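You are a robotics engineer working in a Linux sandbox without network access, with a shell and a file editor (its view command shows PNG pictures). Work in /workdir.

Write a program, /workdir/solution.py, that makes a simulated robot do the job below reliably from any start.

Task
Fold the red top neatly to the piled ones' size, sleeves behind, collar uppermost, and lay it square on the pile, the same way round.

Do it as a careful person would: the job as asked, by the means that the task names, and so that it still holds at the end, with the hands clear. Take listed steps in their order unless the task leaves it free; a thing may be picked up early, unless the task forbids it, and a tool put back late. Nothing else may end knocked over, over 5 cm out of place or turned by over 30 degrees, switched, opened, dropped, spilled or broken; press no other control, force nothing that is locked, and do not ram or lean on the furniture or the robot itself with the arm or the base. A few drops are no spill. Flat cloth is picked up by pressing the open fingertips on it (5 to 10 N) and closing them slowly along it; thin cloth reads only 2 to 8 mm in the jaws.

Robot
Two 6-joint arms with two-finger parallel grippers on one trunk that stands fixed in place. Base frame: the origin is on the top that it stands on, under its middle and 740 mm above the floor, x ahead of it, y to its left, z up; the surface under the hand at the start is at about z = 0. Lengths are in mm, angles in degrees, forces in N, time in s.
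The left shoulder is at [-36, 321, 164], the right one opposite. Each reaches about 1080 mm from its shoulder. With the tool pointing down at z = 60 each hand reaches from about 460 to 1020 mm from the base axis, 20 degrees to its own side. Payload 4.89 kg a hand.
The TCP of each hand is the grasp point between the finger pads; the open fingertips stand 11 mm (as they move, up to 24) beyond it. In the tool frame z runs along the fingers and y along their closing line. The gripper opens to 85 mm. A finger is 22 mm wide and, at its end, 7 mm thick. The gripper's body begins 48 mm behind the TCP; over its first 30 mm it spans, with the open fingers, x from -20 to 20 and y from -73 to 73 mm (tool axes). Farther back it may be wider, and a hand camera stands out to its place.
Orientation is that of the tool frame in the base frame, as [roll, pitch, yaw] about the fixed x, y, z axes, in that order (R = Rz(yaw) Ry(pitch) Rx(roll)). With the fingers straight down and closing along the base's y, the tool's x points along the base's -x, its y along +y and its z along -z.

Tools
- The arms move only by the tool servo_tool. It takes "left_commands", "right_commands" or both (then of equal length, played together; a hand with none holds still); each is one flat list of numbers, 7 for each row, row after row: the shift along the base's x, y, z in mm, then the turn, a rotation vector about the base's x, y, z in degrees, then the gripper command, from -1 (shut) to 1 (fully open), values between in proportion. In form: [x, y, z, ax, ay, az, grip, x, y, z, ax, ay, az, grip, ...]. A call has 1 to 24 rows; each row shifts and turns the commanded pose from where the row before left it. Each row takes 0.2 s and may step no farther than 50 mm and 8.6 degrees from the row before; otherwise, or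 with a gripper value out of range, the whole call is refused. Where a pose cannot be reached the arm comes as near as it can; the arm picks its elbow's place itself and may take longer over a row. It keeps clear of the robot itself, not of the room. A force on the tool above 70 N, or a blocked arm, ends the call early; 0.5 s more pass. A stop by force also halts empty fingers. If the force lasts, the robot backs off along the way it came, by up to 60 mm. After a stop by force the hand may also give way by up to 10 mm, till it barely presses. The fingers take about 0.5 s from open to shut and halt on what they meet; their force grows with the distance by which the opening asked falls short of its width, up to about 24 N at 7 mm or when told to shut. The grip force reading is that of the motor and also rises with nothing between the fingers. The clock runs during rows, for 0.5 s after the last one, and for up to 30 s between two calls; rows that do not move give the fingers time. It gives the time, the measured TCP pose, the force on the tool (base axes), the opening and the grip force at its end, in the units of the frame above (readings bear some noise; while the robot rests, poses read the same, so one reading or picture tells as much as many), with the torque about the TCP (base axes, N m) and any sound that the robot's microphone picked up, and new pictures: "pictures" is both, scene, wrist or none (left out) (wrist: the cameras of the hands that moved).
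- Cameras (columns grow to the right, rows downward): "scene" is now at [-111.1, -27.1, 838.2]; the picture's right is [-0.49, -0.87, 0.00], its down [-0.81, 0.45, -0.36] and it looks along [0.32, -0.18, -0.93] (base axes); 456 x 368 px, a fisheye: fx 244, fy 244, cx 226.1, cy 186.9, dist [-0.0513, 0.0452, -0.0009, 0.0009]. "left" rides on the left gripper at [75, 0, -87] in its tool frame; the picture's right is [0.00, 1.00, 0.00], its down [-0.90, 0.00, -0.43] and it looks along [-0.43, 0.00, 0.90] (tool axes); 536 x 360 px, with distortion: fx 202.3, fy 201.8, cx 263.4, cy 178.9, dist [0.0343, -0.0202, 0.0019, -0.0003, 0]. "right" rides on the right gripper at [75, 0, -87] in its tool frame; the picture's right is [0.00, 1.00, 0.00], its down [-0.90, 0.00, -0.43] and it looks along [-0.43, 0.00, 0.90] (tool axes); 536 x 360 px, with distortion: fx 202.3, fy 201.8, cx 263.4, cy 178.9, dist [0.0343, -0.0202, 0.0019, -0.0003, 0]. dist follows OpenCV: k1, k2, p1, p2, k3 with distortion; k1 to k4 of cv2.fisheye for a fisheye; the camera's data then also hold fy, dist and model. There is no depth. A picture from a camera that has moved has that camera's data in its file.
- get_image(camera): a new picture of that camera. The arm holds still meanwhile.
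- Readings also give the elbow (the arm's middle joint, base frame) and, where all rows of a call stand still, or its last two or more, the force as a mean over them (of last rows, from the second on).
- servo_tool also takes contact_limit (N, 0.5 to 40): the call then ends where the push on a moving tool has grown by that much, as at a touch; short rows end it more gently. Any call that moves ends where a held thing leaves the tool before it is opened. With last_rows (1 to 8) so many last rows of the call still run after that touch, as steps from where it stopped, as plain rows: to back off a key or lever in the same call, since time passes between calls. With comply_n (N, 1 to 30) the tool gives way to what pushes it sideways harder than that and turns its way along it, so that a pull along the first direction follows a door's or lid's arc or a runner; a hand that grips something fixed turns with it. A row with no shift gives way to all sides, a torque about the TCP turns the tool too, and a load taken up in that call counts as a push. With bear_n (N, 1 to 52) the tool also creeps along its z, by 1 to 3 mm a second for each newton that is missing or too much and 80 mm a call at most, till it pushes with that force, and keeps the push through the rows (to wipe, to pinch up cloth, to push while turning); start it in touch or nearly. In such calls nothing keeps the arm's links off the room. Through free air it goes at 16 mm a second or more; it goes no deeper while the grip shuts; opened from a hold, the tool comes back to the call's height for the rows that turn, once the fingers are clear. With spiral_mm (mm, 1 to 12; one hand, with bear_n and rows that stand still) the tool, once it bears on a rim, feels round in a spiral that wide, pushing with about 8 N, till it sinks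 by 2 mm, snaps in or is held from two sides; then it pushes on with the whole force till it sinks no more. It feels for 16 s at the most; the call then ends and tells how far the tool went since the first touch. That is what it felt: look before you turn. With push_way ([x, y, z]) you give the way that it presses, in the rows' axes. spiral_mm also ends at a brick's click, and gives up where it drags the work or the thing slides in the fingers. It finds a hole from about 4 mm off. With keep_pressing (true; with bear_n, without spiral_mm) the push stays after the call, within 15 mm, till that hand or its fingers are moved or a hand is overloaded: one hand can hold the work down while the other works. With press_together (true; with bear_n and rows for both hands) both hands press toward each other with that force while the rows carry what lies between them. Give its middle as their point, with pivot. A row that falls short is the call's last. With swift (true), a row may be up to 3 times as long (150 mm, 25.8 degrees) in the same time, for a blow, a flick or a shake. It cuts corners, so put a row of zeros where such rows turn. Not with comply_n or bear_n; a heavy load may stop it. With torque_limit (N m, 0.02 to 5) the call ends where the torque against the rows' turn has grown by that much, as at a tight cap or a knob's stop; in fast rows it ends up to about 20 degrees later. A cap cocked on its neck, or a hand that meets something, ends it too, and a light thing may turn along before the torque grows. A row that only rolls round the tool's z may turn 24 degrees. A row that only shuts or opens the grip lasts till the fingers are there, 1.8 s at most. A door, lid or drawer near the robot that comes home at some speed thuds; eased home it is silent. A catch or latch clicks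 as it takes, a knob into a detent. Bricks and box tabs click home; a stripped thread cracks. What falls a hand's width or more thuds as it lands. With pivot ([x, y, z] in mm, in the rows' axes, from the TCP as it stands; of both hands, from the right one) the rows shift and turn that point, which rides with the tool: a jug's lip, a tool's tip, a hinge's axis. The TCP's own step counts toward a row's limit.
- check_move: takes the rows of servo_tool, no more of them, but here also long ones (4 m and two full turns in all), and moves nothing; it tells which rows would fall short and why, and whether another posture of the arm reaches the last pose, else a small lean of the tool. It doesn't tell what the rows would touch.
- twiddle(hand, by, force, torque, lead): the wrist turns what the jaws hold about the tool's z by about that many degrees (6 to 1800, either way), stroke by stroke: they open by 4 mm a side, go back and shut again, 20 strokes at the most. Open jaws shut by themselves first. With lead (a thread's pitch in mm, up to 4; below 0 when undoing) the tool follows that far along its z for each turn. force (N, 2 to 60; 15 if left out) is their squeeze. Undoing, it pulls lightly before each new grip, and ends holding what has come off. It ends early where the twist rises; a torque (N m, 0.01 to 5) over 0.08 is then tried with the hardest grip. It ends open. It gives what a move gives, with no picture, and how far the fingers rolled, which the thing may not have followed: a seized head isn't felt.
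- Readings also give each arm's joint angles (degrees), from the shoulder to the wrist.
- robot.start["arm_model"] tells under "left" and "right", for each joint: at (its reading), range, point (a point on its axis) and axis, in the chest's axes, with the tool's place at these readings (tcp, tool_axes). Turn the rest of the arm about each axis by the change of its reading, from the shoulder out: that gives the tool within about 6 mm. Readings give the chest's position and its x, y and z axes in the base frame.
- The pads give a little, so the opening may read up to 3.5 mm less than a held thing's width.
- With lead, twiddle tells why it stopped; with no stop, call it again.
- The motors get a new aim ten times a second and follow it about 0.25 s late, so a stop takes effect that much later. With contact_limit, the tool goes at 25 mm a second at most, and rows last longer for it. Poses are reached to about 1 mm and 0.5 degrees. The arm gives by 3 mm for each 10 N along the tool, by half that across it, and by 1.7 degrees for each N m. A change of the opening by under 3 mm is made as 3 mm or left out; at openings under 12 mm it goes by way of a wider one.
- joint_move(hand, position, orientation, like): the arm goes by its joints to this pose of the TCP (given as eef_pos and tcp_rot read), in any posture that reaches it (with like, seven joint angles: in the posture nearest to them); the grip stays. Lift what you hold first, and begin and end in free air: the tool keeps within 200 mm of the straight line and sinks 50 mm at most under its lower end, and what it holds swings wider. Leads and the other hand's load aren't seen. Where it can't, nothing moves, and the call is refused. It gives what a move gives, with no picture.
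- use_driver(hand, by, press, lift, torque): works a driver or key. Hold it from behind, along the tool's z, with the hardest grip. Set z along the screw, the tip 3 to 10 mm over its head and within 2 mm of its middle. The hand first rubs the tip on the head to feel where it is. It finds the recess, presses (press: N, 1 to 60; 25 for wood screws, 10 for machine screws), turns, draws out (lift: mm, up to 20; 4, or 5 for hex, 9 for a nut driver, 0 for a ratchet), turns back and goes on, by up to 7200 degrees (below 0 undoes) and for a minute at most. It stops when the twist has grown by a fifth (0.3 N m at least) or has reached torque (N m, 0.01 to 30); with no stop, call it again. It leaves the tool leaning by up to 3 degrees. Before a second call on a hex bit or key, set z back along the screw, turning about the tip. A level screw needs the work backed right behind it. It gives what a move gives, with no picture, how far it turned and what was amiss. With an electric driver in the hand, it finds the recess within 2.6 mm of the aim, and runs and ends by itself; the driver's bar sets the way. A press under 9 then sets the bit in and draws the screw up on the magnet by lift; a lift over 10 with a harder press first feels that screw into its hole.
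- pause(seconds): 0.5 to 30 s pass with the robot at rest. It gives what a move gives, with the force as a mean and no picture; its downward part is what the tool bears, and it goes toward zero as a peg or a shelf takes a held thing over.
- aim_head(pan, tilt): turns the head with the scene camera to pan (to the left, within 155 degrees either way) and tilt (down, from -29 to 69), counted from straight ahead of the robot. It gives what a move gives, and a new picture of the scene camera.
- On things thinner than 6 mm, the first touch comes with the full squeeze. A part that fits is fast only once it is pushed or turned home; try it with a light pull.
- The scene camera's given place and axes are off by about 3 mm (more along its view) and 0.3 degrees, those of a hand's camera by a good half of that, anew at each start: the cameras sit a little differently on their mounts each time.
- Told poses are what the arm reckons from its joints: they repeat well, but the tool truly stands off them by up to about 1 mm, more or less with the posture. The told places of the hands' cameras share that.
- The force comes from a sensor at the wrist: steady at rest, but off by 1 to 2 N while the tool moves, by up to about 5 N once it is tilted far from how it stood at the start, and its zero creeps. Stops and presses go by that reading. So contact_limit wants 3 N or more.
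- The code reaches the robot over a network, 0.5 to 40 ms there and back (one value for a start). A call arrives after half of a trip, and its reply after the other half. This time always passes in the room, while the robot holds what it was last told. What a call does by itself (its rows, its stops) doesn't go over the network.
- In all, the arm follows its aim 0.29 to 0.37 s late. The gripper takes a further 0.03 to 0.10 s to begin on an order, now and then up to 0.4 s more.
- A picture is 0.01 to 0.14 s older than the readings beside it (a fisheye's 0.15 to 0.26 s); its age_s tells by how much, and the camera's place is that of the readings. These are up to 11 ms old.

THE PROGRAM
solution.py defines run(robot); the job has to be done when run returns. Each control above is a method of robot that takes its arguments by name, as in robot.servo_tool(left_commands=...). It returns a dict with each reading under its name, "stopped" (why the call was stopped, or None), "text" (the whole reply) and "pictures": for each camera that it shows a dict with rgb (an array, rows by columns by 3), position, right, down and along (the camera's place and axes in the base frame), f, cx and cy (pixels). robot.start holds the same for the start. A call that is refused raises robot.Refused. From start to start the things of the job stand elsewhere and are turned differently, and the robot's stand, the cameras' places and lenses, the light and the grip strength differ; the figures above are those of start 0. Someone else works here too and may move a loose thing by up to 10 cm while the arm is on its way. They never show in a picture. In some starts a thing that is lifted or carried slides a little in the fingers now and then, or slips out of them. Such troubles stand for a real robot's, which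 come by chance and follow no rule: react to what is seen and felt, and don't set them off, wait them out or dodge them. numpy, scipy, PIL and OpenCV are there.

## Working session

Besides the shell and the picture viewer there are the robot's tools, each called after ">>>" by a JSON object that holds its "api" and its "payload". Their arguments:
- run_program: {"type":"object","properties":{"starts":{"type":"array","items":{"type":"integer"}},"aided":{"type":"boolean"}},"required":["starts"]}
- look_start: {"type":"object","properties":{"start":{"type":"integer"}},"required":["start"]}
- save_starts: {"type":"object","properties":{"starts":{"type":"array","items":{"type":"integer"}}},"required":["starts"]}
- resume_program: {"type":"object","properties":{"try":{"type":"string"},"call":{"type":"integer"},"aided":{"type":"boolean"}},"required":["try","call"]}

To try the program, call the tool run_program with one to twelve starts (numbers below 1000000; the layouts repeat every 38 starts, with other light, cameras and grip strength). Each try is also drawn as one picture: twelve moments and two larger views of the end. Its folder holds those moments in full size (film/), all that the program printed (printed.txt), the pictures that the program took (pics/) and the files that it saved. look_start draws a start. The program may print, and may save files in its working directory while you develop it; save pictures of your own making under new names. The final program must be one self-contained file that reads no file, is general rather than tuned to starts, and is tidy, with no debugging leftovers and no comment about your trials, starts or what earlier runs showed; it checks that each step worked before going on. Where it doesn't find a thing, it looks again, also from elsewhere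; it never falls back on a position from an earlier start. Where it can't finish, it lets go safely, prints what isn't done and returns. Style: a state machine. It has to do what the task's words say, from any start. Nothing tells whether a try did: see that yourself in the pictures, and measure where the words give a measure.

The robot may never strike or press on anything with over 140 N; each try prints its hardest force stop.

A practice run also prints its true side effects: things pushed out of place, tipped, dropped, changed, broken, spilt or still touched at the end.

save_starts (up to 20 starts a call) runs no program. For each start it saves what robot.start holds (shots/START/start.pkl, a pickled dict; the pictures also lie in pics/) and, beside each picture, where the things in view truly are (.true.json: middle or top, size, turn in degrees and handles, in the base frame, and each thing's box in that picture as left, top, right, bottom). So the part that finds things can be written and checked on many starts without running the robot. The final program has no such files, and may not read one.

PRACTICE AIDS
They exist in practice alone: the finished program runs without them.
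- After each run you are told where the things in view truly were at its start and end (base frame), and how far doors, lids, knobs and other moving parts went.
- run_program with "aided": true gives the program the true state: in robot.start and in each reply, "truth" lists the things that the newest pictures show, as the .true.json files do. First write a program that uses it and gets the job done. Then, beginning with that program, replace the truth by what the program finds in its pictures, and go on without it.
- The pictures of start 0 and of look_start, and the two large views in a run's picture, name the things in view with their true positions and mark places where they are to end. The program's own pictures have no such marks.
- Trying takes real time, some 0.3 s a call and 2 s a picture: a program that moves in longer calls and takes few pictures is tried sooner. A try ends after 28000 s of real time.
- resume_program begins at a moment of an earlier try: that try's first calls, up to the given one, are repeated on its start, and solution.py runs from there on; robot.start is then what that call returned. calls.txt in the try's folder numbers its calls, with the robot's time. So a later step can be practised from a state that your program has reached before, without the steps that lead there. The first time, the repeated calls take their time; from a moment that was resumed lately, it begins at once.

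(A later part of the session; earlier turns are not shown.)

View /workdir/dev/v.png

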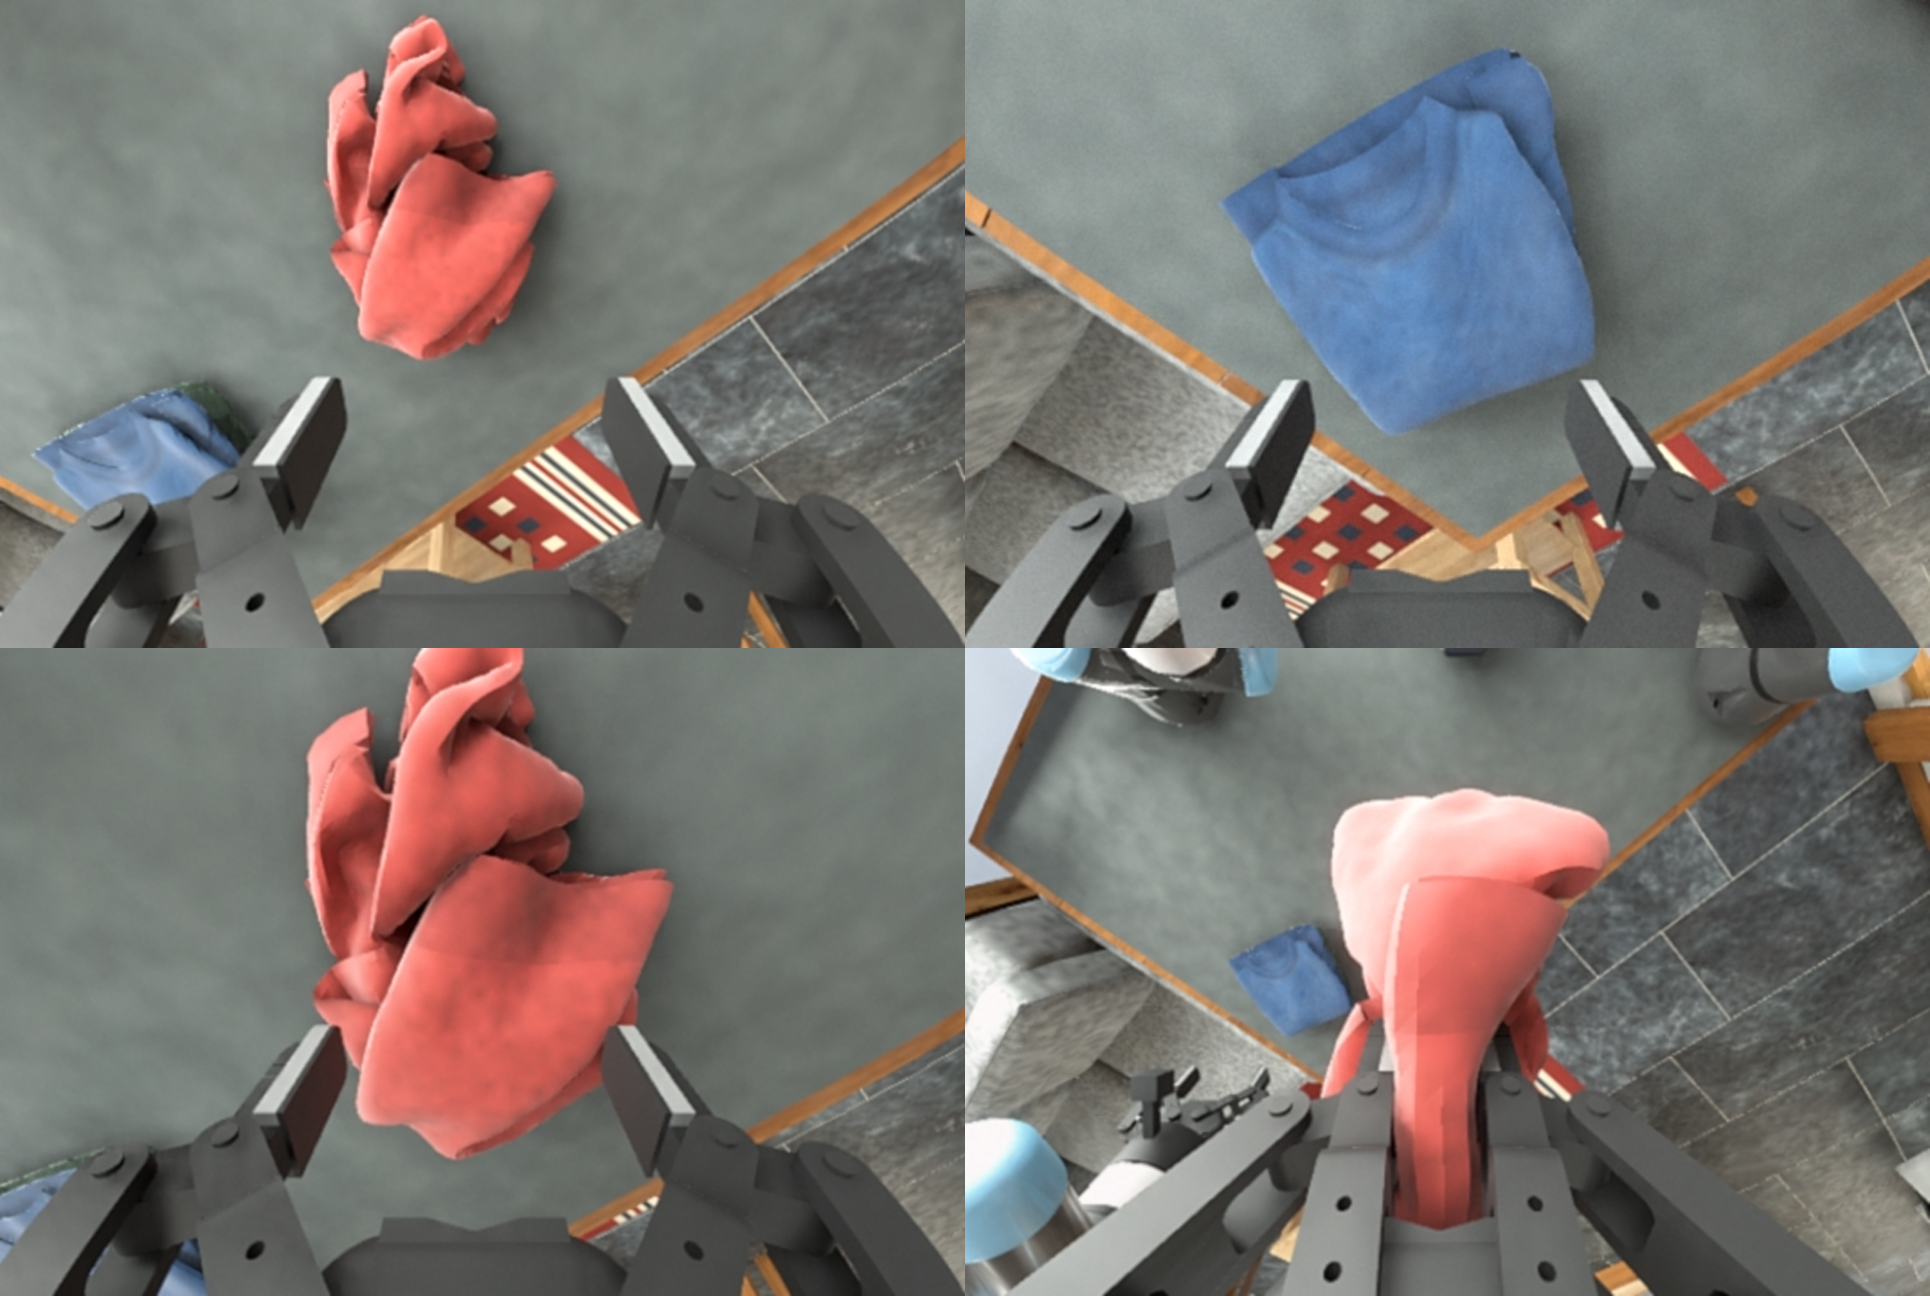

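>>> {"api": "run_program", "payload": {"starts": [24,8,19,5], "aided": true}}

```text
start 24: the program ran to its end; ended at 14 s after 5 calls; force stops 0; side effects: thermal top is still touched; picture: runs/005_start24/film.png
truly, at the start (base frame, mm): red thermal top middle [360.0, -30.0, 27.0], its own corners (two of the hem, then the upper outer ends) [[446.0, -72.0, 2.0], [232.0, 11.0, 4.0], [323.0, 8.0, 1.0], [377.0, -27.0, 1.0]], the middle of its top edge [281.0, -73.0, 2.0], 16% lying open; folded blue thermal top middle [513.0, -307.0, 39.0], turned 154.0 degrees; folded green thermal top middle [538.0, -303.0, 13.0], turned 152.0 degrees
truly, at the end (base frame, mm): red thermal top middle [394.0, -58.0, 654.0], its own corners (two of the hem, then the upper outer ends) [[377.0, -159.0, 674.0], [377.0, 130.0, 695.0], [412.0, 5.0, 590.0], [383.0, -131.0, 578.0]], the middle of its top edge [368.0, -72.0, 537.0], 12% lying open
{'name': 'red thermal top', 'centre': [360.0, -30.0, 27.0], 'corners': [[230.0, 8.0, 3.0], [301.0, -100.0, 1.0], [454.0, -66.0, 9.0], [355.0, 69.0, 13.0]], 'top_z': 76.0, 'own_corners': [[446.0, -72.0, 2.0], [232.0, 11.0, 4.0], [323.0, 8.0, 1.0], [377.0, -27.0, 1.0]], 'lies_open': 0.16, 'neck': [281.0, -73.0, 2.0]}
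#1  real 6 t=2.4 ([243.9, 9.4, 129.0], [0.2, 0.2, -0.5], 54.8, 'j1', 45.2) ([437.8, -69.4, 129.4], [-0.3, -1.0, 0.2], 49.6, 'j1', 20.9) ['the left upper arm leant on something, up to 30 N']
     T [[446.0, -72.0, 2.0], [232.0, 11.0, 4.0], [323.0, 8.0, 1.0], [377.0, -27.0, 1.0]] neck [281.0, -73.0, 2.0] c [360.0, -30.0, 27.0] 0.16 76.0
#2  real 86 t=7.1 ([244.3, 9.2, 26.7], [0.3, 0.6, 5.1], 3.6, 'j1', 44.9) ([440.9, -69.3, 31.4], [2.7, -1.6, 18.6], 9.2, 'j1', 20.5) ['the left upper arm leant on something, up to 12 N']
     T [[449.0, -71.0, 1.0], [233.0, 11.0, 3.0], [326.0, 7.0, 1.0], [378.0, -25.0, 1.0]] neck [284.0, -77.0, 2.0] c [366.0, -33.0, 22.0] 0.15 67.0
#3  real 172 t=11.3 ([329.1, 138.6, 600.0], [-0.5, -5.9, -0.7], 3.6, 'j1', 16.2) ([329.2, -138.2, 600.5], [0.7, 5.4, -0.7], 8.0, 'j1', 16.4) ['the left upper arm leant on something, up to 13 N']
     T [[324.0, -147.0, 562.0], [326.0, 117.0, 584.0], [367.0, -4.0, 474.0], [347.0, -114.0, 470.0]] neck [314.0, -52.0, 432.0] c [342.0, -50.0, 545.0] 0.12 614.0
#4 head real 190 t=12.6 ([328.9, 139.0, 600.1], [-0.4, -6.2, -1.0], 3.6, 'j1', 16.2) ([329.4, -138.4, 600.4], [0.5, 5.6, -0.7], 8.0, 'j1', 16.2) []
     T [[324.0, -147.0, 562.0], [325.0, 117.0, 584.0], [365.0, -2.0, 474.0], [340.0, -120.0, 471.0]] neck [312.0, -53.0, 432.0] c [342.0, -50.0, 544.0] 0.12 614.0
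#5  real 221 t=14.3 ([380.4, 151.6, 711.2], [-1.0, -15.5, -1.1], 3.6, 'j1', 11.9) ([382.4, -150.7, 712.8], [0.7, 15.1, -0.1], 8.0, 'j1', 11.7) ['left hand out of reach, approached as far as the arm can: row 4 (row 4: joint 3 at its end (1 is at the shoulder); short by 43.0 mm and 0.0 degrees)', 'right hand out of reach, approached as far as the arm can: row 4 (row 4: joint 3 at its end (1 is at the shoulder); short by 43.0 mm and 0.0 degrees)']
     T [[377.0, -159.0, 674.0], [377.0, 130.0, 695.0], [412.0, 5.0, 590.0], [383.0, -131.0, 578.0]] neck [368.0, -72.0, 537.0] c [394.0, -58.0, 654.0] 0.12 725.0
   SHORT right [ 400. -160.  750.] [382.4, -150.7, 712.8]
   SHORT left [400. 160. 750.] [380.4, 151.6, 711.2]

start 8: the program ran to its end; ended at 15 s after 4 calls; force stops 0; side effects: thermal top is still touched; picture: runs/005_start8/film.png
truly, at the start (base frame, mm): red thermal top middle [323.0, -18.0, 27.0], its own corners (two of the hem, then the upper outer ends) [[405.0, -68.0, 2.0], [199.0, 33.0, 4.0], [290.0, 23.0, 1.0], [340.0, -17.0, 1.0]], the middle of its top edge [240.0, -54.0, 2.0], 16% lying open; folded blue thermal top middle [535.0, -323.0, 39.0], turned 116.0 degrees; folded green thermal top middle [541.0, -332.0, 13.0], turned 113.0 degrees
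truly, at the end (base frame, mm): red thermal top middle [417.0, -110.0, 521.0], its own corners (two of the hem, then the upper outer ends) [[425.0, -173.0, 118.0], [392.0, -82.0, 840.0], [486.0, -83.0, 653.0], [349.0, -81.0, 372.0]], the middle of its top edge [449.0, -86.0, 496.0], 8% lying open
{'name': 'red thermal top', 'centre': [323.0, -18.0, 27.0], 'corners': [[197.0, 31.0, 3.0], [259.0, -83.0, 1.0], [414.0, -63.0, 9.0], [327.0, 81.0, 13.0]], 'top_z': 76.0, 'own_corners': [[405.0, -68.0, 2.0], [199.0, 33.0, 4.0], [290.0, 23.0, 1.0], [340.0, -17.0, 1.0]], 'lies_open': 0.16, 'neck': [240.0, -54.0, 2.0]}
#1  real 5 t=3.6 ([593.8, 160.0, 332.2], [0.0, -0.1, -0.1], 85.2, 'j1', 12.9) ([210.9, 30.1, 129.5], [0.2, -0.4, 0.1], 54.4, 'j1', 55.0) []
     T [[405.0, -68.0, 2.0], [199.0, 33.0, 4.0], [290.0, 23.0, 1.0], [340.0, -17.0, 1.0]] neck [240.0, -54.0, 2.0] c [323.0, -18.0, 27.0] 0.16 76.0
#2  real 49 t=8.2 ([593.8, 159.9, 332.2], [0.1, -0.2, -0.1], 85.2, 'j1', 13.0) ([211.1, 30.4, 24.8], [0.4, -0.4, 0.8], 4.8, 'j1', 55.2) []
     T [[405.0, -68.0, 2.0], [201.0, 36.0, 7.0], [290.0, 23.0, 1.0], [340.0, -17.0, 1.0]] neck [240.0, -54.0, 2.0] c [323.0, -18.0, 28.0] 0.16 76.0
#3  real 118 t=13.2 ([420.5, 329.3, 420.2], [4.5, 0.6, -1.3], 85.2, 'j1', -42.9) ([400.0, -100.4, 849.4], [3.7, -2.6, -0.6], 4.0, 'j1', -3.9) []
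     T [[397.0, -162.0, 117.0], [392.0, -82.0, 840.0], [488.0, -87.0, 653.0], [358.0, -56.0, 373.0]] neck [454.0, -90.0, 496.0] c [414.0, -104.0, 521.0] 0.08 862.0
#4 head real 139 t=14.7 ([420.5, 329.3, 420.2], [4.2, 0.7, -1.4], 85.2, 'j1', -42.9) ([400.0, -100.3, 849.3], [3.7, -2.5, -0.3], 4.0, 'j1', -3.9) []
     T [[424.0, -173.0, 118.0], [392.0, -82.0, 840.0], [486.0, -83.0, 653.0], [350.0, -81.0, 372.0]] neck [449.0, -86.0, 496.0] c [417.0, -110.0, 521.0] 0.07 862.0

start 19: the program ran to its end; ended at 18 s after 4 calls; force stops 0; side effects: thermal top is still touched; picture: runs/005_start19/film.png
truly, at the start (base frame, mm): red thermal top middle [319.0, -14.0, 27.0], its own corners (two of the hem, then the upper outer ends) [[413.0, -33.0, 2.0], [185.0, -6.0, 4.0], [274.0, 14.0, 1.0], [335.0, -7.0, 1.0]], the middle of its top edge [253.0, -75.0, 2.0], 16% lying open; folded blue thermal top middle [505.0, -232.0, 39.0], turned 132.0 degrees; folded green thermal top middle [517.0, -237.0, 13.0], turned 130.0 degrees
truly, at the end (base frame, mm): red thermal top middle [404.0, -79.0, 594.0], its own corners (two of the hem, then the upper outer ends) [[428.0, -21.0, 398.0], [342.0, -121.0, 328.0], [453.0, -91.0, 481.0], [342.0, -54.0, 558.0]], the middle of its top edge [431.0, -97.0, 500.0], 9% lying open
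{'name': 'red thermal top', 'centre': [319.0, -14.0, 27.0], 'corners': [[184.0, -9.0, 3.0], [280.0, -96.0, 1.0], [418.0, -37.0, 23.0], [289.0, 81.0, 13.0]], 'top_z': 76.0, 'own_corners': [[413.0, -33.0, 2.0], [185.0, -6.0, 4.0], [274.0, 14.0, 1.0], [335.0, -7.0, 1.0]], 'lies_open': 0.16, 'neck': [253.0, -75.0, 2.0]}
#1  real 5 t=2.9 ([607.3, 158.5, 300.8], [-0.2, 0.0, 0.0], 85.2, 'j1', 12.8) ([305.1, 22.1, 129.1], [0.5, -0.2, 0.4], 44.8, 'j1', 45.7) []
     T [[413.0, -33.0, 2.0], [185.0, -6.0, 4.0], [274.0, 14.0, 1.0], [335.0, -7.0, 1.0]] neck [253.0, -75.0, 2.0] c [319.0, -14.0, 27.0] 0.16 76.0
#2  real 83 t=11.7 ([607.4, 158.5, 300.8], [0.0, 0.0, -0.1], 85.2, 'j1', 12.8) ([305.1, 22.2, 55.1], [0.4, 0.1, 0.8], 4.0, 'j1', 45.7) []
     T [[413.0, -34.0, 2.0], [185.0, -6.0, 3.0], [273.0, 13.0, 1.0], [335.0, -6.0, 1.0]] neck [251.0, -76.0, 2.0] c [316.0, -12.0, 24.0] 0.16 76.0
#3  real 138 t=16.3 ([420.1, 329.1, 419.7], [3.3, 0.5, -4.5], 85.2, 'j1', -42.9) ([399.6, -99.2, 849.9], [-1.5, -2.2, 2.0], 4.0, 'j1', -3.8) []
     T [[444.0, -36.0, 399.0], [362.0, -131.0, 328.0], [464.0, -99.0, 484.0], [350.0, -58.0, 557.0]] neck [440.0, -104.0, 502.0] c [411.0, -84.0, 595.0] 0.1 860.0
#4 head real 154 t=17.8 ([420.5, 330.0, 419.7], [3.1, 0.7, -4.5], 85.2, 'j1', -42.9) ([399.9, -98.8, 848.9], [-1.4, -2.0, 1.9], 4.0, 'j1', -3.7) []
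     T [[429.0, -21.0, 398.0], [343.0, -121.0, 328.0], [453.0, -91.0, 481.0], [342.0, -54.0, 558.0]] neck [431.0, -97.0, 500.0] c [404.0, -79.0, 594.0] 0.09 859.0

start 5: the program ran to its end; ended at 14 s after 77 calls; force stops 0; side effects: none; picture: runs/005_start5/film.png
truly, at the start (base frame, mm): red thermal top middle [305.0, 56.0, 27.0], its own corners (two of the hem, then the upper outer ends) [[393.0, 17.0, 2.0], [177.0, 93.0, 4.0], [268.0, 93.0, 1.0], [323.0, 59.0, 1.0]], the middle of its top edge [228.0, 11.0, 2.0], 16% lying open; folded blue thermal top middle [564.0, -253.0, 39.0], turned 168.0 degrees; folded green thermal top middle [583.0, -251.0, 13.0], turned 166.0 degrees
truly, at the end (base frame, mm): red thermal top middle [305.0, 56.0, 27.0], its own corners (two of the hem, then the upper outer ends) [[393.0, 17.0, 2.0], [177.0, 93.0, 4.0], [268.0, 93.0, 1.0], [323.0, 59.0, 1.0]], the middle of its top edge [228.0, 11.0, 2.0], 16% lying open; star knob middle [-113.0, 113.0, 12.0], turned 135.0 degrees; folded blue thermal top middle [564.0, -253.0, 39.0], turned 168.0 degrees; folded green thermal top middle [583.0, -251.0, 13.0], turned 166.0 degrees
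.0 mm and 0.0 degrees; another posture of the arm reaches the last pose)
two 90 200 0 every row is in reach
two 90 200 90 every row is in reach
two 90 160 0 every row is in reach
two 90 160 90 every row is in reach
two 90 130 0 every row is in reach
two 90 130 90 every row is in reach
two 90 100 0 every row is in reach
two 90 100 90 every row is in reach
two 90 70 0 every row is in reach
two 90 70 90 every row is in reach
two 135 200 0 every row is in reach
two 135 200 90 every row is in reach
two 135 160 0 every row is in reach
two 135 160 90 every row is in reach
two 135 130 0 every row is in reach
two 135 130 90 every row is in reach
two 135 100 0 every row is in reach
two 135 100 90 every row is in reach
two 135 70 0 right hand would fall short: row 2 (row 2: the arm would meet the other arm; short by 12.0 mm and 0.0 degrees; another posture of the arm reaches the last pose)
two 135 70 90 right hand would fall short: row 2 (row 2: the arm would meet the other arm; short by 12.0 mm and 0.0 degrees; another posture of the arm reaches the last pose)
#73  real 33 t=2.4 ([499.5, 350.2, 330.1], [-0.2, -0.1, 0.2], 85.1, 'j1', -8.6) ([527.3, -191.1, 317.4], [-0.2, -0.1, 0.2], 85.1, 'j1', 11.2) []
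     T [[393.0, 17.0, 2.0], [177.0, 93.0, 4.0], [268.0, 93.0, 1.0], [323.0, 59.0, 1.0]] neck [228.0, 11.0, 2.0] c [305.0, 56.0, 27.0] 0.16 76.0
#74  real 37 t=5.0 ([499.8, 349.8, 330.0], [-0.1, -0.2, -0.2], 85.1, 'j1', -8.4) ([254.9, 55.8, 90.2], [0.2, -0.6, -0.1], 85.1, 'j1', 60.8) []
     T [[393.0, 17.0, 2.0], [177.0, 93.0, 4.0], [268.0, 93.0, 1.0], [323.0, 59.0, 1.0]] neck [228.0, 11.0, 2.0] c [305.0, 56.0, 27.0] 0.16 76.0
#75  real 40 t=7.8 ([499.8, 349.8, 330.0], [0.2, 0.0, -0.2], 85.1, 'j1', -8.5) ([304.6, 6.2, 90.0], [0.0, 0.5, -0.4], 85.1, 'j1', 35.9) []
     T [[393.0, 17.0, 2.0], [177.0, 93.0, 4.0], [268.0, 93.0, 1.0], [323.0, 59.0, 1.0]] neck [228.0, 11.0, 2.0] c [305.0, 56.0, 27.0] 0.16 76.0
#76  real 45 t=10.7 ([499.8, 349.8, 330.0], [0.0, 0.0, -0.1], 85.1, 'j1', -8.4) ([344.1, 16.3, 150.6], [-0.3, -0.2, -0.6], 85.1, 'j1', 42.1) []
     T [[393.0, 17.0, 2.0], [177.0, 93.0, 4.0], [268.0, 93.0, 1.0], [323.0, 59.0, 1.0]] neck [228.0, 11.0, 2.0] c [305.0, 56.0, 27.0] 0.16 76.0
#77  real 49 t=13.6 ([499.8, 349.8, 330.0], [-0.4, -0.2, 0.2], 85.1, 'j1', -8.4) ([314.5, 96.2, 90.4], [0.2, -0.7, 0.5], 85.1, 'j1', 55.1) []
     T [[393.0, 17.0, 2.0], [177.0, 93.0, 4.0], [268.0, 93.0, 1.0], [323.0, 59.0, 1.0]] neck [228.0, 11.0, 2.0] c [305.0, 56.0, 27.0] 0.16 76.0
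```

```bash
cd /workdir; cat /tmp/load.txt | cut -d' ' -f1 | tr '\n' ' '; for d in runs/*start{24,8,19,5}; do echo $d; stat -c '%y' $d/solution.py $d/printed.txt $d/film.png; cut -c1-330 $d/printed.txt; done
```

```text
0.00 0.00 0.00 0.00 0.00 0.00 0.00 0.00 0.00 0.00 0.00 0.00 0.00 0.00 0.00 0.00 0.00 0.08 0.06 0.05 0.04 0.03 0.02 0.02 0.01 0.01 0.01 0.00 runs/005_start24
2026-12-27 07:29:14.938884077 +0000
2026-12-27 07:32:56.562411708 +0000
1970-01-01 00:00:00.000000000 +0000
{'name': 'red thermal top', 'centre': [360.0, -30.0, 27.0], 'corners': [[230.0, 8.0, 3.0], [301.0, -100.0, 1.0], [454.0, -66.0, 9.0], [355.0, 69.0, 13.0]], 'top_z': 76.0, 'own_corners': [[446.0, -72.0, 2.0], [232.0, 11.0, 4.0], [323.0, 8.0, 1.0], [377.0, -27.0, 1.0]], 'lies_open': 0.16, 'neck': [281.0, -73.0, 2.0]}
#1  real 6 t=2.4 ([243.9, 9.4, 129.0], [0.2, 0.2, -0.5], 54.8, 'j1', 45.2) ([437.8, -69.4, 129.4], [-0.3, -1.0, 0.2], 49.6, 'j1', 20.9) ['the left upper arm leant on something, up to 30 N']
     T [[446.0, -72.0, 2.0], [232.0, 11.0, 4.0], [323.0, 8.0, 1.0], [377.0, -27.0, 1.0]] neck [281.0, -73.0, 2.0] c [360.0, -30.0, 27.0] 0.16 76.0
#2  real 86 t=7.1 ([244.3, 9.2, 26.7], [0.3, 0.6, 5.1], 3.6, 'j1', 44.9) ([440.9, -69.3, 31.4], [2.7, -1.6, 18.6], 9.2, 'j1', 20.5) ['the left upper arm leant on something, up to 12 N']
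     T [[449.0, -71.0, 1.0], [233.0, 11.0, 3.0], [326.0, 7.0, 1.0], [378.0, -25.0, 1.0]] neck [284.0, -77.0, 2.0] c [366.0, -33.0, 22.0] 0.15 67.0
#3  real 172 t=11.3 ([329.1, 138.6, 600.0], [-0.5, -5.9, -0.7], 3.6, 'j1', 16.2) ([329.2, -138.2, 600.5], [0.7, 5.4, -0.7], 8.0, 'j1', 16.4) ['the left upper arm leant on something, up to 13 N']
     T [[324.0, -147.0, 562.0], [326.0, 117.0, 584.0], [367.0, -4.0, 474.0], [347.0, -114.0, 470.0]] neck [314.0, -52.0, 432.0] c [342.0, -50.0, 545.0] 0.12 614.0
#4 head real 190 t=12.6 ([328.9, 139.0, 600.1], [-0.4, -6.2, -1.0], 3.6, 'j1', 16.2) ([329.4, -138.4, 600.4], [0.5, 5.6, -0.7], 8.0, 'j1', 16.2) []
     T [[324.0, -147.0, 562.0], [325.0, 117.0, 584.0], [365.0, -2.0, 474.0], [340.0, -120.0, 471.0]] neck [312.0, -53.0, 432.0] c [342.0, -50.0, 544.0] 0.12 614.0
#5  real 221 t=14.3 ([380.4, 151.6, 711.2], [-1.0, -15.5, -1.1], 3.6, 'j1', 11.9) ([382.4, -150.7, 712.8], [0.7, 15.1, -0.1], 8.0, 'j1', 11.7) ['left hand out of reach, approached as far as the arm can: row 4 (row 4: joint 3 at its end (1 is at the shoulder); short by 43.0 mm and 0.0 degrees)', 'right hand out of reach, approach
     T [[377.0, -159.0, 674.0], [377.0, 130.0, 695.0], [412.0, 5.0, 590.0], [383.0, -131.0, 578.0]] neck [368.0, -72.0, 537.0] c [394.0, -58.0, 654.0] 0.12 725.0
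   SHORT right [ 400. -160.  750.] [382.4, -150.7, 712.8]
   SHORT left [400. 160. 750.] [380.4, 151.6, 711.2]
runs/005_start8
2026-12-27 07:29:15.725663770 +0000
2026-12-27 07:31:35.098408731 +0000
1970-01-01 00:00:00.000000000 +0000
{'name': 'red thermal top', 'centre': [323.0, -18.0, 27.0], 'corners': [[197.0, 31.0, 3.0], [259.0, -83.0, 1.0], [414.0, -63.0, 9.0], [327.0, 81.0, 13.0]], 'top_z': 76.0, 'own_corners': [[405.0, -68.0, 2.0], [199.0, 33.0, 4.0], [290.0, 23.0, 1.0], [340.0, -17.0, 1.0]], 'lies_open': 0.16, 'neck': [240.0, -54.0, 2.0]}
#1  real 5 t=3.6 ([593.8, 160.0, 332.2], [0.0, -0.1, -0.1], 85.2, 'j1', 12.9) ([210.9, 30.1, 129.5], [0.2, -0.4, 0.1], 54.4, 'j1', 55.0) []
     T [[405.0, -68.0, 2.0], [199.0, 33.0, 4.0], [290.0, 23.0, 1.0], [340.0, -17.0, 1.0]] neck [240.0, -54.0, 2.0] c [323.0, -18.0, 27.0] 0.16 76.0
#2  real 49 t=8.2 ([593.8, 159.9, 332.2], [0.1, -0.2, -0.1], 85.2, 'j1', 13.0) ([211.1, 30.4, 24.8], [0.4, -0.4, 0.8], 4.8, 'j1', 55.2) []
     T [[405.0, -68.0, 2.0], [201.0, 36.0, 7.0], [290.0, 23.0, 1.0], [340.0, -17.0, 1.0]] neck [240.0, -54.0, 2.0] c [323.0, -18.0, 28.0] 0.16 76.0
#3  real 118 t=13.2 ([420.5, 329.3, 420.2], [4.5, 0.6, -1.3], 85.2, 'j1', -42.9) ([400.0, -100.4, 849.4], [3.7, -2.6, -0.6], 4.0, 'j1', -3.9) []
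     T [[397.0, -162.0, 117.0], [392.0, -82.0, 840.0], [488.0, -87.0, 653.0], [358.0, -56.0, 373.0]] neck [454.0, -90.0, 496.0] c [414.0, -104.0, 521.0] 0.08 862.0
#4 head real 139 t=14.7 ([420.5, 329.3, 420.2], [4.2, 0.7, -1.4], 85.2, 'j1', -42.9) ([400.0, -100.3, 849.3], [3.7, -2.5, -0.3], 4.0, 'j1', -3.9) []
     T [[424.0, -173.0, 118.0], [392.0, -82.0, 840.0], [486.0, -83.0, 653.0], [350.0, -81.0, 372.0]] neck [449.0, -86.0, 496.0] c [417.0, -110.0, 521.0] 0.07 862.0
runs/005_start19
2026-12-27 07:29:15.161631683 +0000
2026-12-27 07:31:50.222409284 +0000
1970-01-01 00:00:00.000000000 +0000
{'name': 'red thermal top', 'centre': [319.0, -14.0, 27.0], 'corners': [[184.0, -9.0, 3.0], [280.0, -96.0, 1.0], [418.0, -37.0, 23.0], [289.0, 81.0, 13.0]], 'top_z': 76.0, 'own_corners': [[413.0, -33.0, 2.0], [185.0, -6.0, 4.0], [274.0, 14.0, 1.0], [335.0, -7.0, 1.0]], 'lies_open': 0.16, 'neck': [253.0, -75.0, 2.0]}
#1  real 5 t=2.9 ([607.3, 158.5, 300.8], [-0.2, 0.0, 0.0], 85.2, 'j1', 12.8) ([305.1, 22.1, 129.1], [0.5, -0.2, 0.4], 44.8, 'j1', 45.7) []
     T [[413.0, -33.0, 2.0], [185.0, -6.0, 4.0], [274.0, 14.0, 1.0], [335.0, -7.0, 1.0]] neck [253.0, -75.0, 2.0] c [319.0, -14.0, 27.0] 0.16 76.0
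#2  real 83 t=11.7 ([607.4, 158.5, 300.8], [0.0, 0.0, -0.1], 85.2, 'j1', 12.8) ([305.1, 22.2, 55.1], [0.4, 0.1, 0.8], 4.0, 'j1', 45.7) []
     T [[413.0, -34.0, 2.0], [185.0, -6.0, 3.0], [273.0, 13.0, 1.0], [335.0, -6.0, 1.0]] neck [251.0, -76.0, 2.0] c [316.0, -12.0, 24.0] 0.16 76.0
#3  real 138 t=16.3 ([420.1, 329.1, 419.7], [3.3, 0.5, -4.5], 85.2, 'j1', -42.9) ([399.6, -99.2, 849.9], [-1.5, -2.2, 2.0], 4.0, 'j1', -3.8) []
     T [[444.0, -36.0, 399.0], [362.0, -131.0, 328.0], [464.0, -99.0, 484.0], [350.0, -58.0, 557.0]] neck [440.0, -104.0, 502.0] c [411.0, -84.0, 595.0] 0.1 860.0
#4 head real 154 t=17.8 ([420.5, 330.0, 419.7], [3.1, 0.7, -4.5], 85.2, 'j1', -42.9) ([399.9, -98.8, 848.9], [-1.4, -2.0, 1.9], 4.0, 'j1', -3.7) []
     T [[429.0, -21.0, 398.0], [343.0, -121.0, 328.0], [453.0, -91.0, 481.0], [342.0, -54.0, 558.0]] neck [431.0, -97.0, 500.0] c [404.0, -79.0, 594.0] 0.09 859.0
runs/005_start5
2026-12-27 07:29:15.831435783 +0000
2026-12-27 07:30:05.266405448 +0000
1970-01-01 00:00:00.000000000 +0000
{'name': 'red thermal top', 'centre': [305.0, 56.0, 27.0], 'corners': [[174.0, 90.0, 3.0], [249.0, -16.0, 1.0], [401.0, 23.0, 9.0], [297.0, 155.0, 13.0]], 'top_z': 76.0, 'own_corners': [[393.0, 17.0, 2.0], [177.0, 93.0, 4.0], [268.0, 93.0, 1.0], [323.0, 59.0, 1.0]], 'lies_open': 0.16, 'neck': [228.0, 11.0, 2.0]}
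left 60 0 left hand would fall short: row 3 (row 3: the arm would meet the robot's body; short by 206.0 mm and 0.0 degrees; no clear posture reaches the last pose from here; it does with the tool turned by [-30.0, 0.0, 0.0] degrees about the base axes)
left 100 0 left hand would fall short: row 3 (row 3: the arm would meet the robot's body; short by 38.0 mm and 0.0 degrees; no clear posture reaches the last pose from here; it does with the tool turned by [-11.0, 11.0, 0.0] degrees about the base axes)
left 130 0 every row is in reach
left 160 0 every row is in reach
left 100 150 every row is in reach
left 100 -150 every row is in reach
left 0 180 left hand would fall short: row 3 (row 3: the arm would meet the robot's body; short by 7.0 mm and 0.0 degrees; no clear posture reaches the last pose from here; it does with the tool turned by [-15.0, 0.0, 0.0] degrees about the base axes)
left 0 -180 every row is in reach
left 150 250 left hand would fall short: row 3 (row 3: the arm would meet the robot's body; short by 123.0 mm and 0.0 degrees; no clear posture reaches the last pose from here; it does with the tool turned by [11.0, 11.0, 0.0] degrees about the base axes)
left 150 -250 left hand would fall short: row 2, 3 (row 2: the arm would meet the other arm; short by 103.0 mm and 0.0 degrees; no clear posture reaches the last pose from here; it does with the tool turned by [-30.0, 0.0, 0.0] degrees about the base axes)
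left 250 300 left hand would fall short: row 3 (row 3: the arm would meet the robot's body; short by 62.0 mm and 0.0 degrees; no clear posture reaches the last pose from here; it does with the tool turned by [0.0, 15.0, 0.0] degrees about the base axes)
left 250 -300 left hand would fall short: row 2, 3 (row 2: the arm would meet the other arm; short by 70.0 mm and 0.0 degrees; another posture of the arm reaches the last pose)
left 300 -420 left hand would fall short: row 2, 3 (row 2: the arm would meet the other arm; short by 87.0 mm and 0.0 degrees; another posture of the arm reaches the last pose)
left 300 420 left hand would fall short: row 3 (row 3: the arm would meet the robot's body; short by 14.0 mm and 0.0 degrees; no clear posture reaches the last pose from here; it does with the tool turned by [-15.0, 0.0, 0.0] degrees about the base axes)
left 750 -300 left hand would fall short: row 2, 3 (row 2: joint 3 at its end (1 is at the shoulder); short by 138.0 mm and 0.0 degrees; no clear posture reaches the last pose from here)
left 750 0 every row is in reach
right 60 0 right hand would fall short: row 3 (row 3: the arm would meet the robot's body; short by 206.0 mm and 0.0 degrees; no clear posture reaches the last pose from here; it does with the tool turned by [-30.0, 0.0, 0.0] degrees about the base axes)
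right 100 0 right hand would fall short: row 3 (row 3: the arm would meet the robot's body; short by 38.0 mm and 0.0 degrees; no clear posture reaches the last pose from here; it does with the tool turned by [-11.0, 11.0, 0.0] degrees about the base axes)
right 130 0 every row is in reach
right 160 0 every row is in reach
right 100 150 every row is in reach
right 100 -150 every row is in reach
right 0 180 every row is in reach
right 0 -180 right hand would fall short: row 3 (row 3: the arm would meet the robot's body; short by 7.0 mm and 0.0 degrees; no clear posture reaches the last pose from here; it does with the tool turned by [-15.0, 0.0, 0.0] degrees about the base axes)
right 150 250 right hand would fall short: row 2, 3 (row 2: the arm would meet the other arm; short by 103.0 mm and 0.0 degrees; no clear posture reaches the last pose from here; it does with the tool turned by [30.0, 0.0, 0.0] degrees about the base axes)
right 150 -250 right hand would fall short: row 3 (row 3: the arm would meet the robot's body; short by 123.0 mm and 0.0 degrees; no clear posture reaches the last pose from here; it does with the tool turned by [-15.0, 0.0, 0.0] degrees about the base axes)
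right 250 300 right hand would fall short: row 2, 3 (row 2: the arm would meet the other arm; short by 70.0 mm and 0.0 degrees; another posture of the arm reaches the last pose)
right 250 -300 right hand would fall short: row 3 (row 3: the arm would meet the robot's body; short by 62.0 mm and 0.0 degrees; no clear posture reaches the last pose from here; it does with the tool turned by [-15.0, 0.0, 0.0] degrees about the base axes)
right 300 -420 right hand would fall short: row 3 (row 3: the arm would meet the robot's body; short by 16.0 mm and 0.0 degrees; no clear posture reaches the last pose from here; it does with the tool turned by [-11.0, 11.0, 0.0] degrees about the base axes)
right 300 420 right hand would fall short: row 2, 3 (row 2: the arm would meet the other arm; short by 87.0 mm and 0.0 degrees; another posture of the arm reaches the last pose)
right 750 -300 every row is in reach
right 750 0 every row is in reach
{'stopped': None, 'text': 'every row is in reach', 'every row is in reach': '', 'truth': [{'name': 'red thermal top', 'centre': [305.0, 56.0, 27.0], 'corners': [[174.0, 90.0, 3.0], [249.0, -16.0, 1.0], [401.0, 23.0, 9.0], [297.0, 155.0, 13.0]], 'top_z': 76.0, 'own_corners': [[393.0, 17.0, 2.0], [177.0, 93.0, 4.0], [268.0, 93.0, 
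two 0 200 0 every row is in reach
two 0 200 90 right hand would fall short: row 1, 2 (row 1: joint 6 at its end (1 is at the shoulder); short by 88.0 mm and 36.0 degrees; another posture of the arm reaches the last pose)
two 0 160 0 every row is in reach
two 0 160 90 right hand would fall short: row 1, 2 (row 1: joint 6 at its end (1 is at the shoulder); short by 76.0 mm and 34.0 degrees; another posture of the arm reaches the last pose)
two 0 130 0 left hand would fall short: row 2 (row 2: the arm would meet the other arm; short by 7.0 mm and 0.0 degrees; another posture of the arm reaches the last pose)
two 0 130 90 right hand would fall short: row 1, 2 (row 1: joint 6 at its end (1 is at the shoulder); short by 67.0 mm and 32.0 degrees; another posture of the arm reaches the last pose)
two 0 100 0 left hand would fall short: row 2 (row 2: the arm would meet the other arm; short by 14.0 mm and 0.0 degrees; another posture of the arm reaches the last pose) | right hand would fall short: row 2 (row 2: the arm would meet the other arm; short by 11.0 mm and 0.0 degrees; another posture of the arm re
two 0 100 90 right hand would fall short: row 1, 2 (row 1: joint 6 at its end (1 is at the shoulder); short by 60.0 mm and 30.0 degrees; another posture of the arm reaches the last pose)
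two 0 70 0 left hand would fall short: row 2 (row 2: the arm would meet the other arm; short by 25.0 mm and 0.0 degrees; another posture of the arm reaches the last pose) | right hand would fall short: row 2 (row 2: the arm would meet the other arm; short by 21.0 mm and 0.0 degrees; another posture of the arm re
two 0 70 90 right hand would fall short: row 1, 2 (row 1: joint 6 at its end (1 is at the shoulder); short by 53.0 mm and 29.0 degrees; another posture of the arm reaches the last pose)
two 45 200 0 every row is in reach
two 45 200 90 every row is in reach
two 45 160 0 every row is in reach
two 45 160 90 every row is in reach
two 45 130 0 every row is in reach
two 45 130 90 every row is in reach
two 45 100 0 every row is in reach
two 45 100 90 every row is in reach
two 45 70 0 right hand would fall short: row 2 (row 2: the arm would meet the other arm; short by 12.0 mm and 0.0 degrees; another posture of the arm reaches the last pose)
two 45 70 90 right hand would fall short: row 2 (row 2: the arm would meet the other arm; short by 12.0 mm and 0.0 degrees; another posture of the arm reaches the last pose)
two 90 200 0 every row is in reach
two 90 200 90 every row is in reach
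two 90 160 0 every row is in reach
two 90 160 90 every row is in reach
two 90 130 0 every row is in reach
two 90 130 90 every row is in reach
two 90 100 0 every row is in reach
two 90 100 90 every row is in reach
two 90 70 0 every row is in reach
two 90 70 90 every row is in reach
two 135 200 0 every row is in reach
two 135 200 90 every row is in reach
two 135 160 0 every row is in reach
two 135 160 90 every row is in reach
two 135 130 0 every row is in reach
two 135 130 90 every row is in reach
two 135 100 0 every row is in reach
two 135 100 90 every row is in reach
two 135 70 0 right hand would fall short: row 2 (row 2: the arm would meet the other arm; short by 12.0 mm and 0.0 degrees; another posture of the arm reaches the last pose)
two 135 70 90 right hand would fall short: row 2 (row 2: the arm would meet the other arm; short by 12.0 mm and 0.0 degrees; another posture of the arm reaches the last pose)
#73  real 33 t=2.4 ([499.5, 350.2, 330.1], [-0.2, -0.1, 0.2], 85.1, 'j1', -8.6) ([527.3, -191.1, 317.4], [-0.2, -0.1, 0.2], 85.1, 'j1', 11.2) []
     T [[393.0, 17.0, 2.0], [177.0, 93.0, 4.0], [268.0, 93.0, 1.0], [323.0, 59.0, 1.0]] neck [228.0, 11.0, 2.0] c [305.0, 56.0, 27.0] 0.16 76.0
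#74  real 37 t=5.0 ([499.8, 349.8, 330.0], [-0.1, -0.2, -0.2], 85.1, 'j1', -8.4) ([254.9, 55.8, 90.2], [0.2, -0.6, -0.1], 85.1, 'j1', 60.8) []
     T [[393.0, 17.0, 2.0], [177.0, 93.0, 4.0], [268.0, 93.0, 1.0], [323.0, 59.0, 1.0]] neck [228.0, 11.0, 2.0] c [305.0, 56.0, 27.0] 0.16 76.0
#75  real 40 t=7.8 ([499.8, 349.8, 330.0], [0.2, 0.0, -0.2], 85.1, 'j1', -8.5) ([304.6, 6.2, 90.0], [0.0, 0.5, -0.4], 85.1, 'j1', 35.9) []
     T [[393.0, 17.0, 2.0], [177.0, 93.0, 4.0], [268.0, 93.0, 1.0], [323.0, 59.0, 1.0]] neck [228.0, 11.0, 2.0] c [305.0, 56.0, 27.0] 0.16 76.0
#76  real 45 t=10.7 ([499.8, 349.8, 330.0], [0.0, 0.0, -0.1], 85.1, 'j1', -8.4) ([344.1, 16.3, 150.6], [-0.3, -0.2, -0.6], 85.1, 'j1', 42.1) []
     T [[393.0, 17.0, 2.0], [177.0, 93.0, 4.0], [268.0, 93.0, 1.0], [323.0, 59.0, 1.0]] neck [228.0, 11.0, 2.0] c [305.0, 56.0, 27.0] 0.16 76.0
#77  real 49 t=13.6 ([499.8, 349.8, 330.0], [-0.4, -0.2, 0.2], 85.1, 'j1', -8.4) ([314.5, 96.2, 90.4], [0.2, -0.7, 0.5], 85.1, 'j1', 55.1) []
     T [[393.0, 17.0, 2.0], [177.0, 93.0, 4.0], [268.0, 93.0, 1.0], [323.0, 59.0, 1.0]] neck [228.0, 11.0, 2.0] c [305.0, 56.0, 27.0] 0.16 76.0
```

```bash
cd /workdir && cat > dev/mo.py <<'EOF'
import sys,cv2,numpy as np,glob
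def mont(files,cols,out='dev/v.png',w=620):
    ims=[]
    for f in files:
        im=cv2.imread(f); 
        if im is None: continue
        h=int(w*0.75); s=min(w/im.shape[1],h/im.shape[0]); im=cv2.resize(im,None,fx=s,fy=s,interpolation=cv2.INTER_CUBIC if s>1 else cv2.INTER_AREA)
        c=np.zeros((h,w,3),np.uint8); c[:im.shape[0],:im.shape[1]]=im[:h,:w]
        p=f.split('/'); cv2.putText(c,(p[1] if len(p)>2 else '')+' '+p[-1][:-4],(4,16),0,0.5,(0,255,255),1,cv2.LINE_AA); ims.append(c)
    while len(ims)%cols: ims.append(np.zeros_like(ims[0]))
    cv2.imwrite(out,np.vstack([np.hstack(ims[i:i+cols]) for i in range(0,len(ims),cols)]))
if __name__=='__main__':
    mont([g for f in sys.argv[3:] for g in sorted(glob.glob(f))],int(sys.argv[1]),w=int(sys.argv[2]))
EOF
ls runs/005_start{24,8,19,5}/pics/*.png | tr '\n' ' ' | sed 's/runs\/005_//g'; python3 dev/mo.py 3 620 runs/005_start8/pics/00[3-4]_{left,scene}.png runs/005_start19/pics/00[3-4]_{left,scene}.png runs/005_start24/pics/00[4-5]_{left,scene}.png
```

```text
start19/pics/000_left.png start19/pics/000_right.png start19/pics/000_scene.png start19/pics/001_right.png start19/pics/001_scene.png start19/pics/002_right.png start19/pics/002_scene.png start19/pics/003_left.png start19/pics/003_right.png start19/pics/003_scene.png start19/pics/004_scene.png start24/pics/000_left.png start24/pics/000_right.png start24/pics/000_scene.png start24/pics/001_left.png start24/pics/001_right.png start24/pics/001_scene.png start24/pics/002_left.png start24/pics/002_right.png start24/pics/002_scene.png start24/pics/003_left.png start24/pics/003_right.png start24/pics/003_scene.png start24/pics/004_scene.png start24/pics/005_left.png start24/pics/005_right.png start24/pics/005_scene.png start5/pics/000_left.png start5/pics/000_right.png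 start5/pics/000_scene.png start5/pics/073_left.png start5/pics/073_scene.png start5/pics/074_right.png start5/pics/075_right.png start5/pics/077_right.png start5/pics/078_right.png start8/pics/000_left.png start8/pics/000_right.png start8/pics/000_scene.png start8/pics/001_right.png start8/pics/001_scene.png start8/pics/002_right.png start8/pics/002_scene.png start8/pics/003_left.png start8/pics/003_right.png start8/pics/003_scene.png start8/pics/004_scene.png 
```

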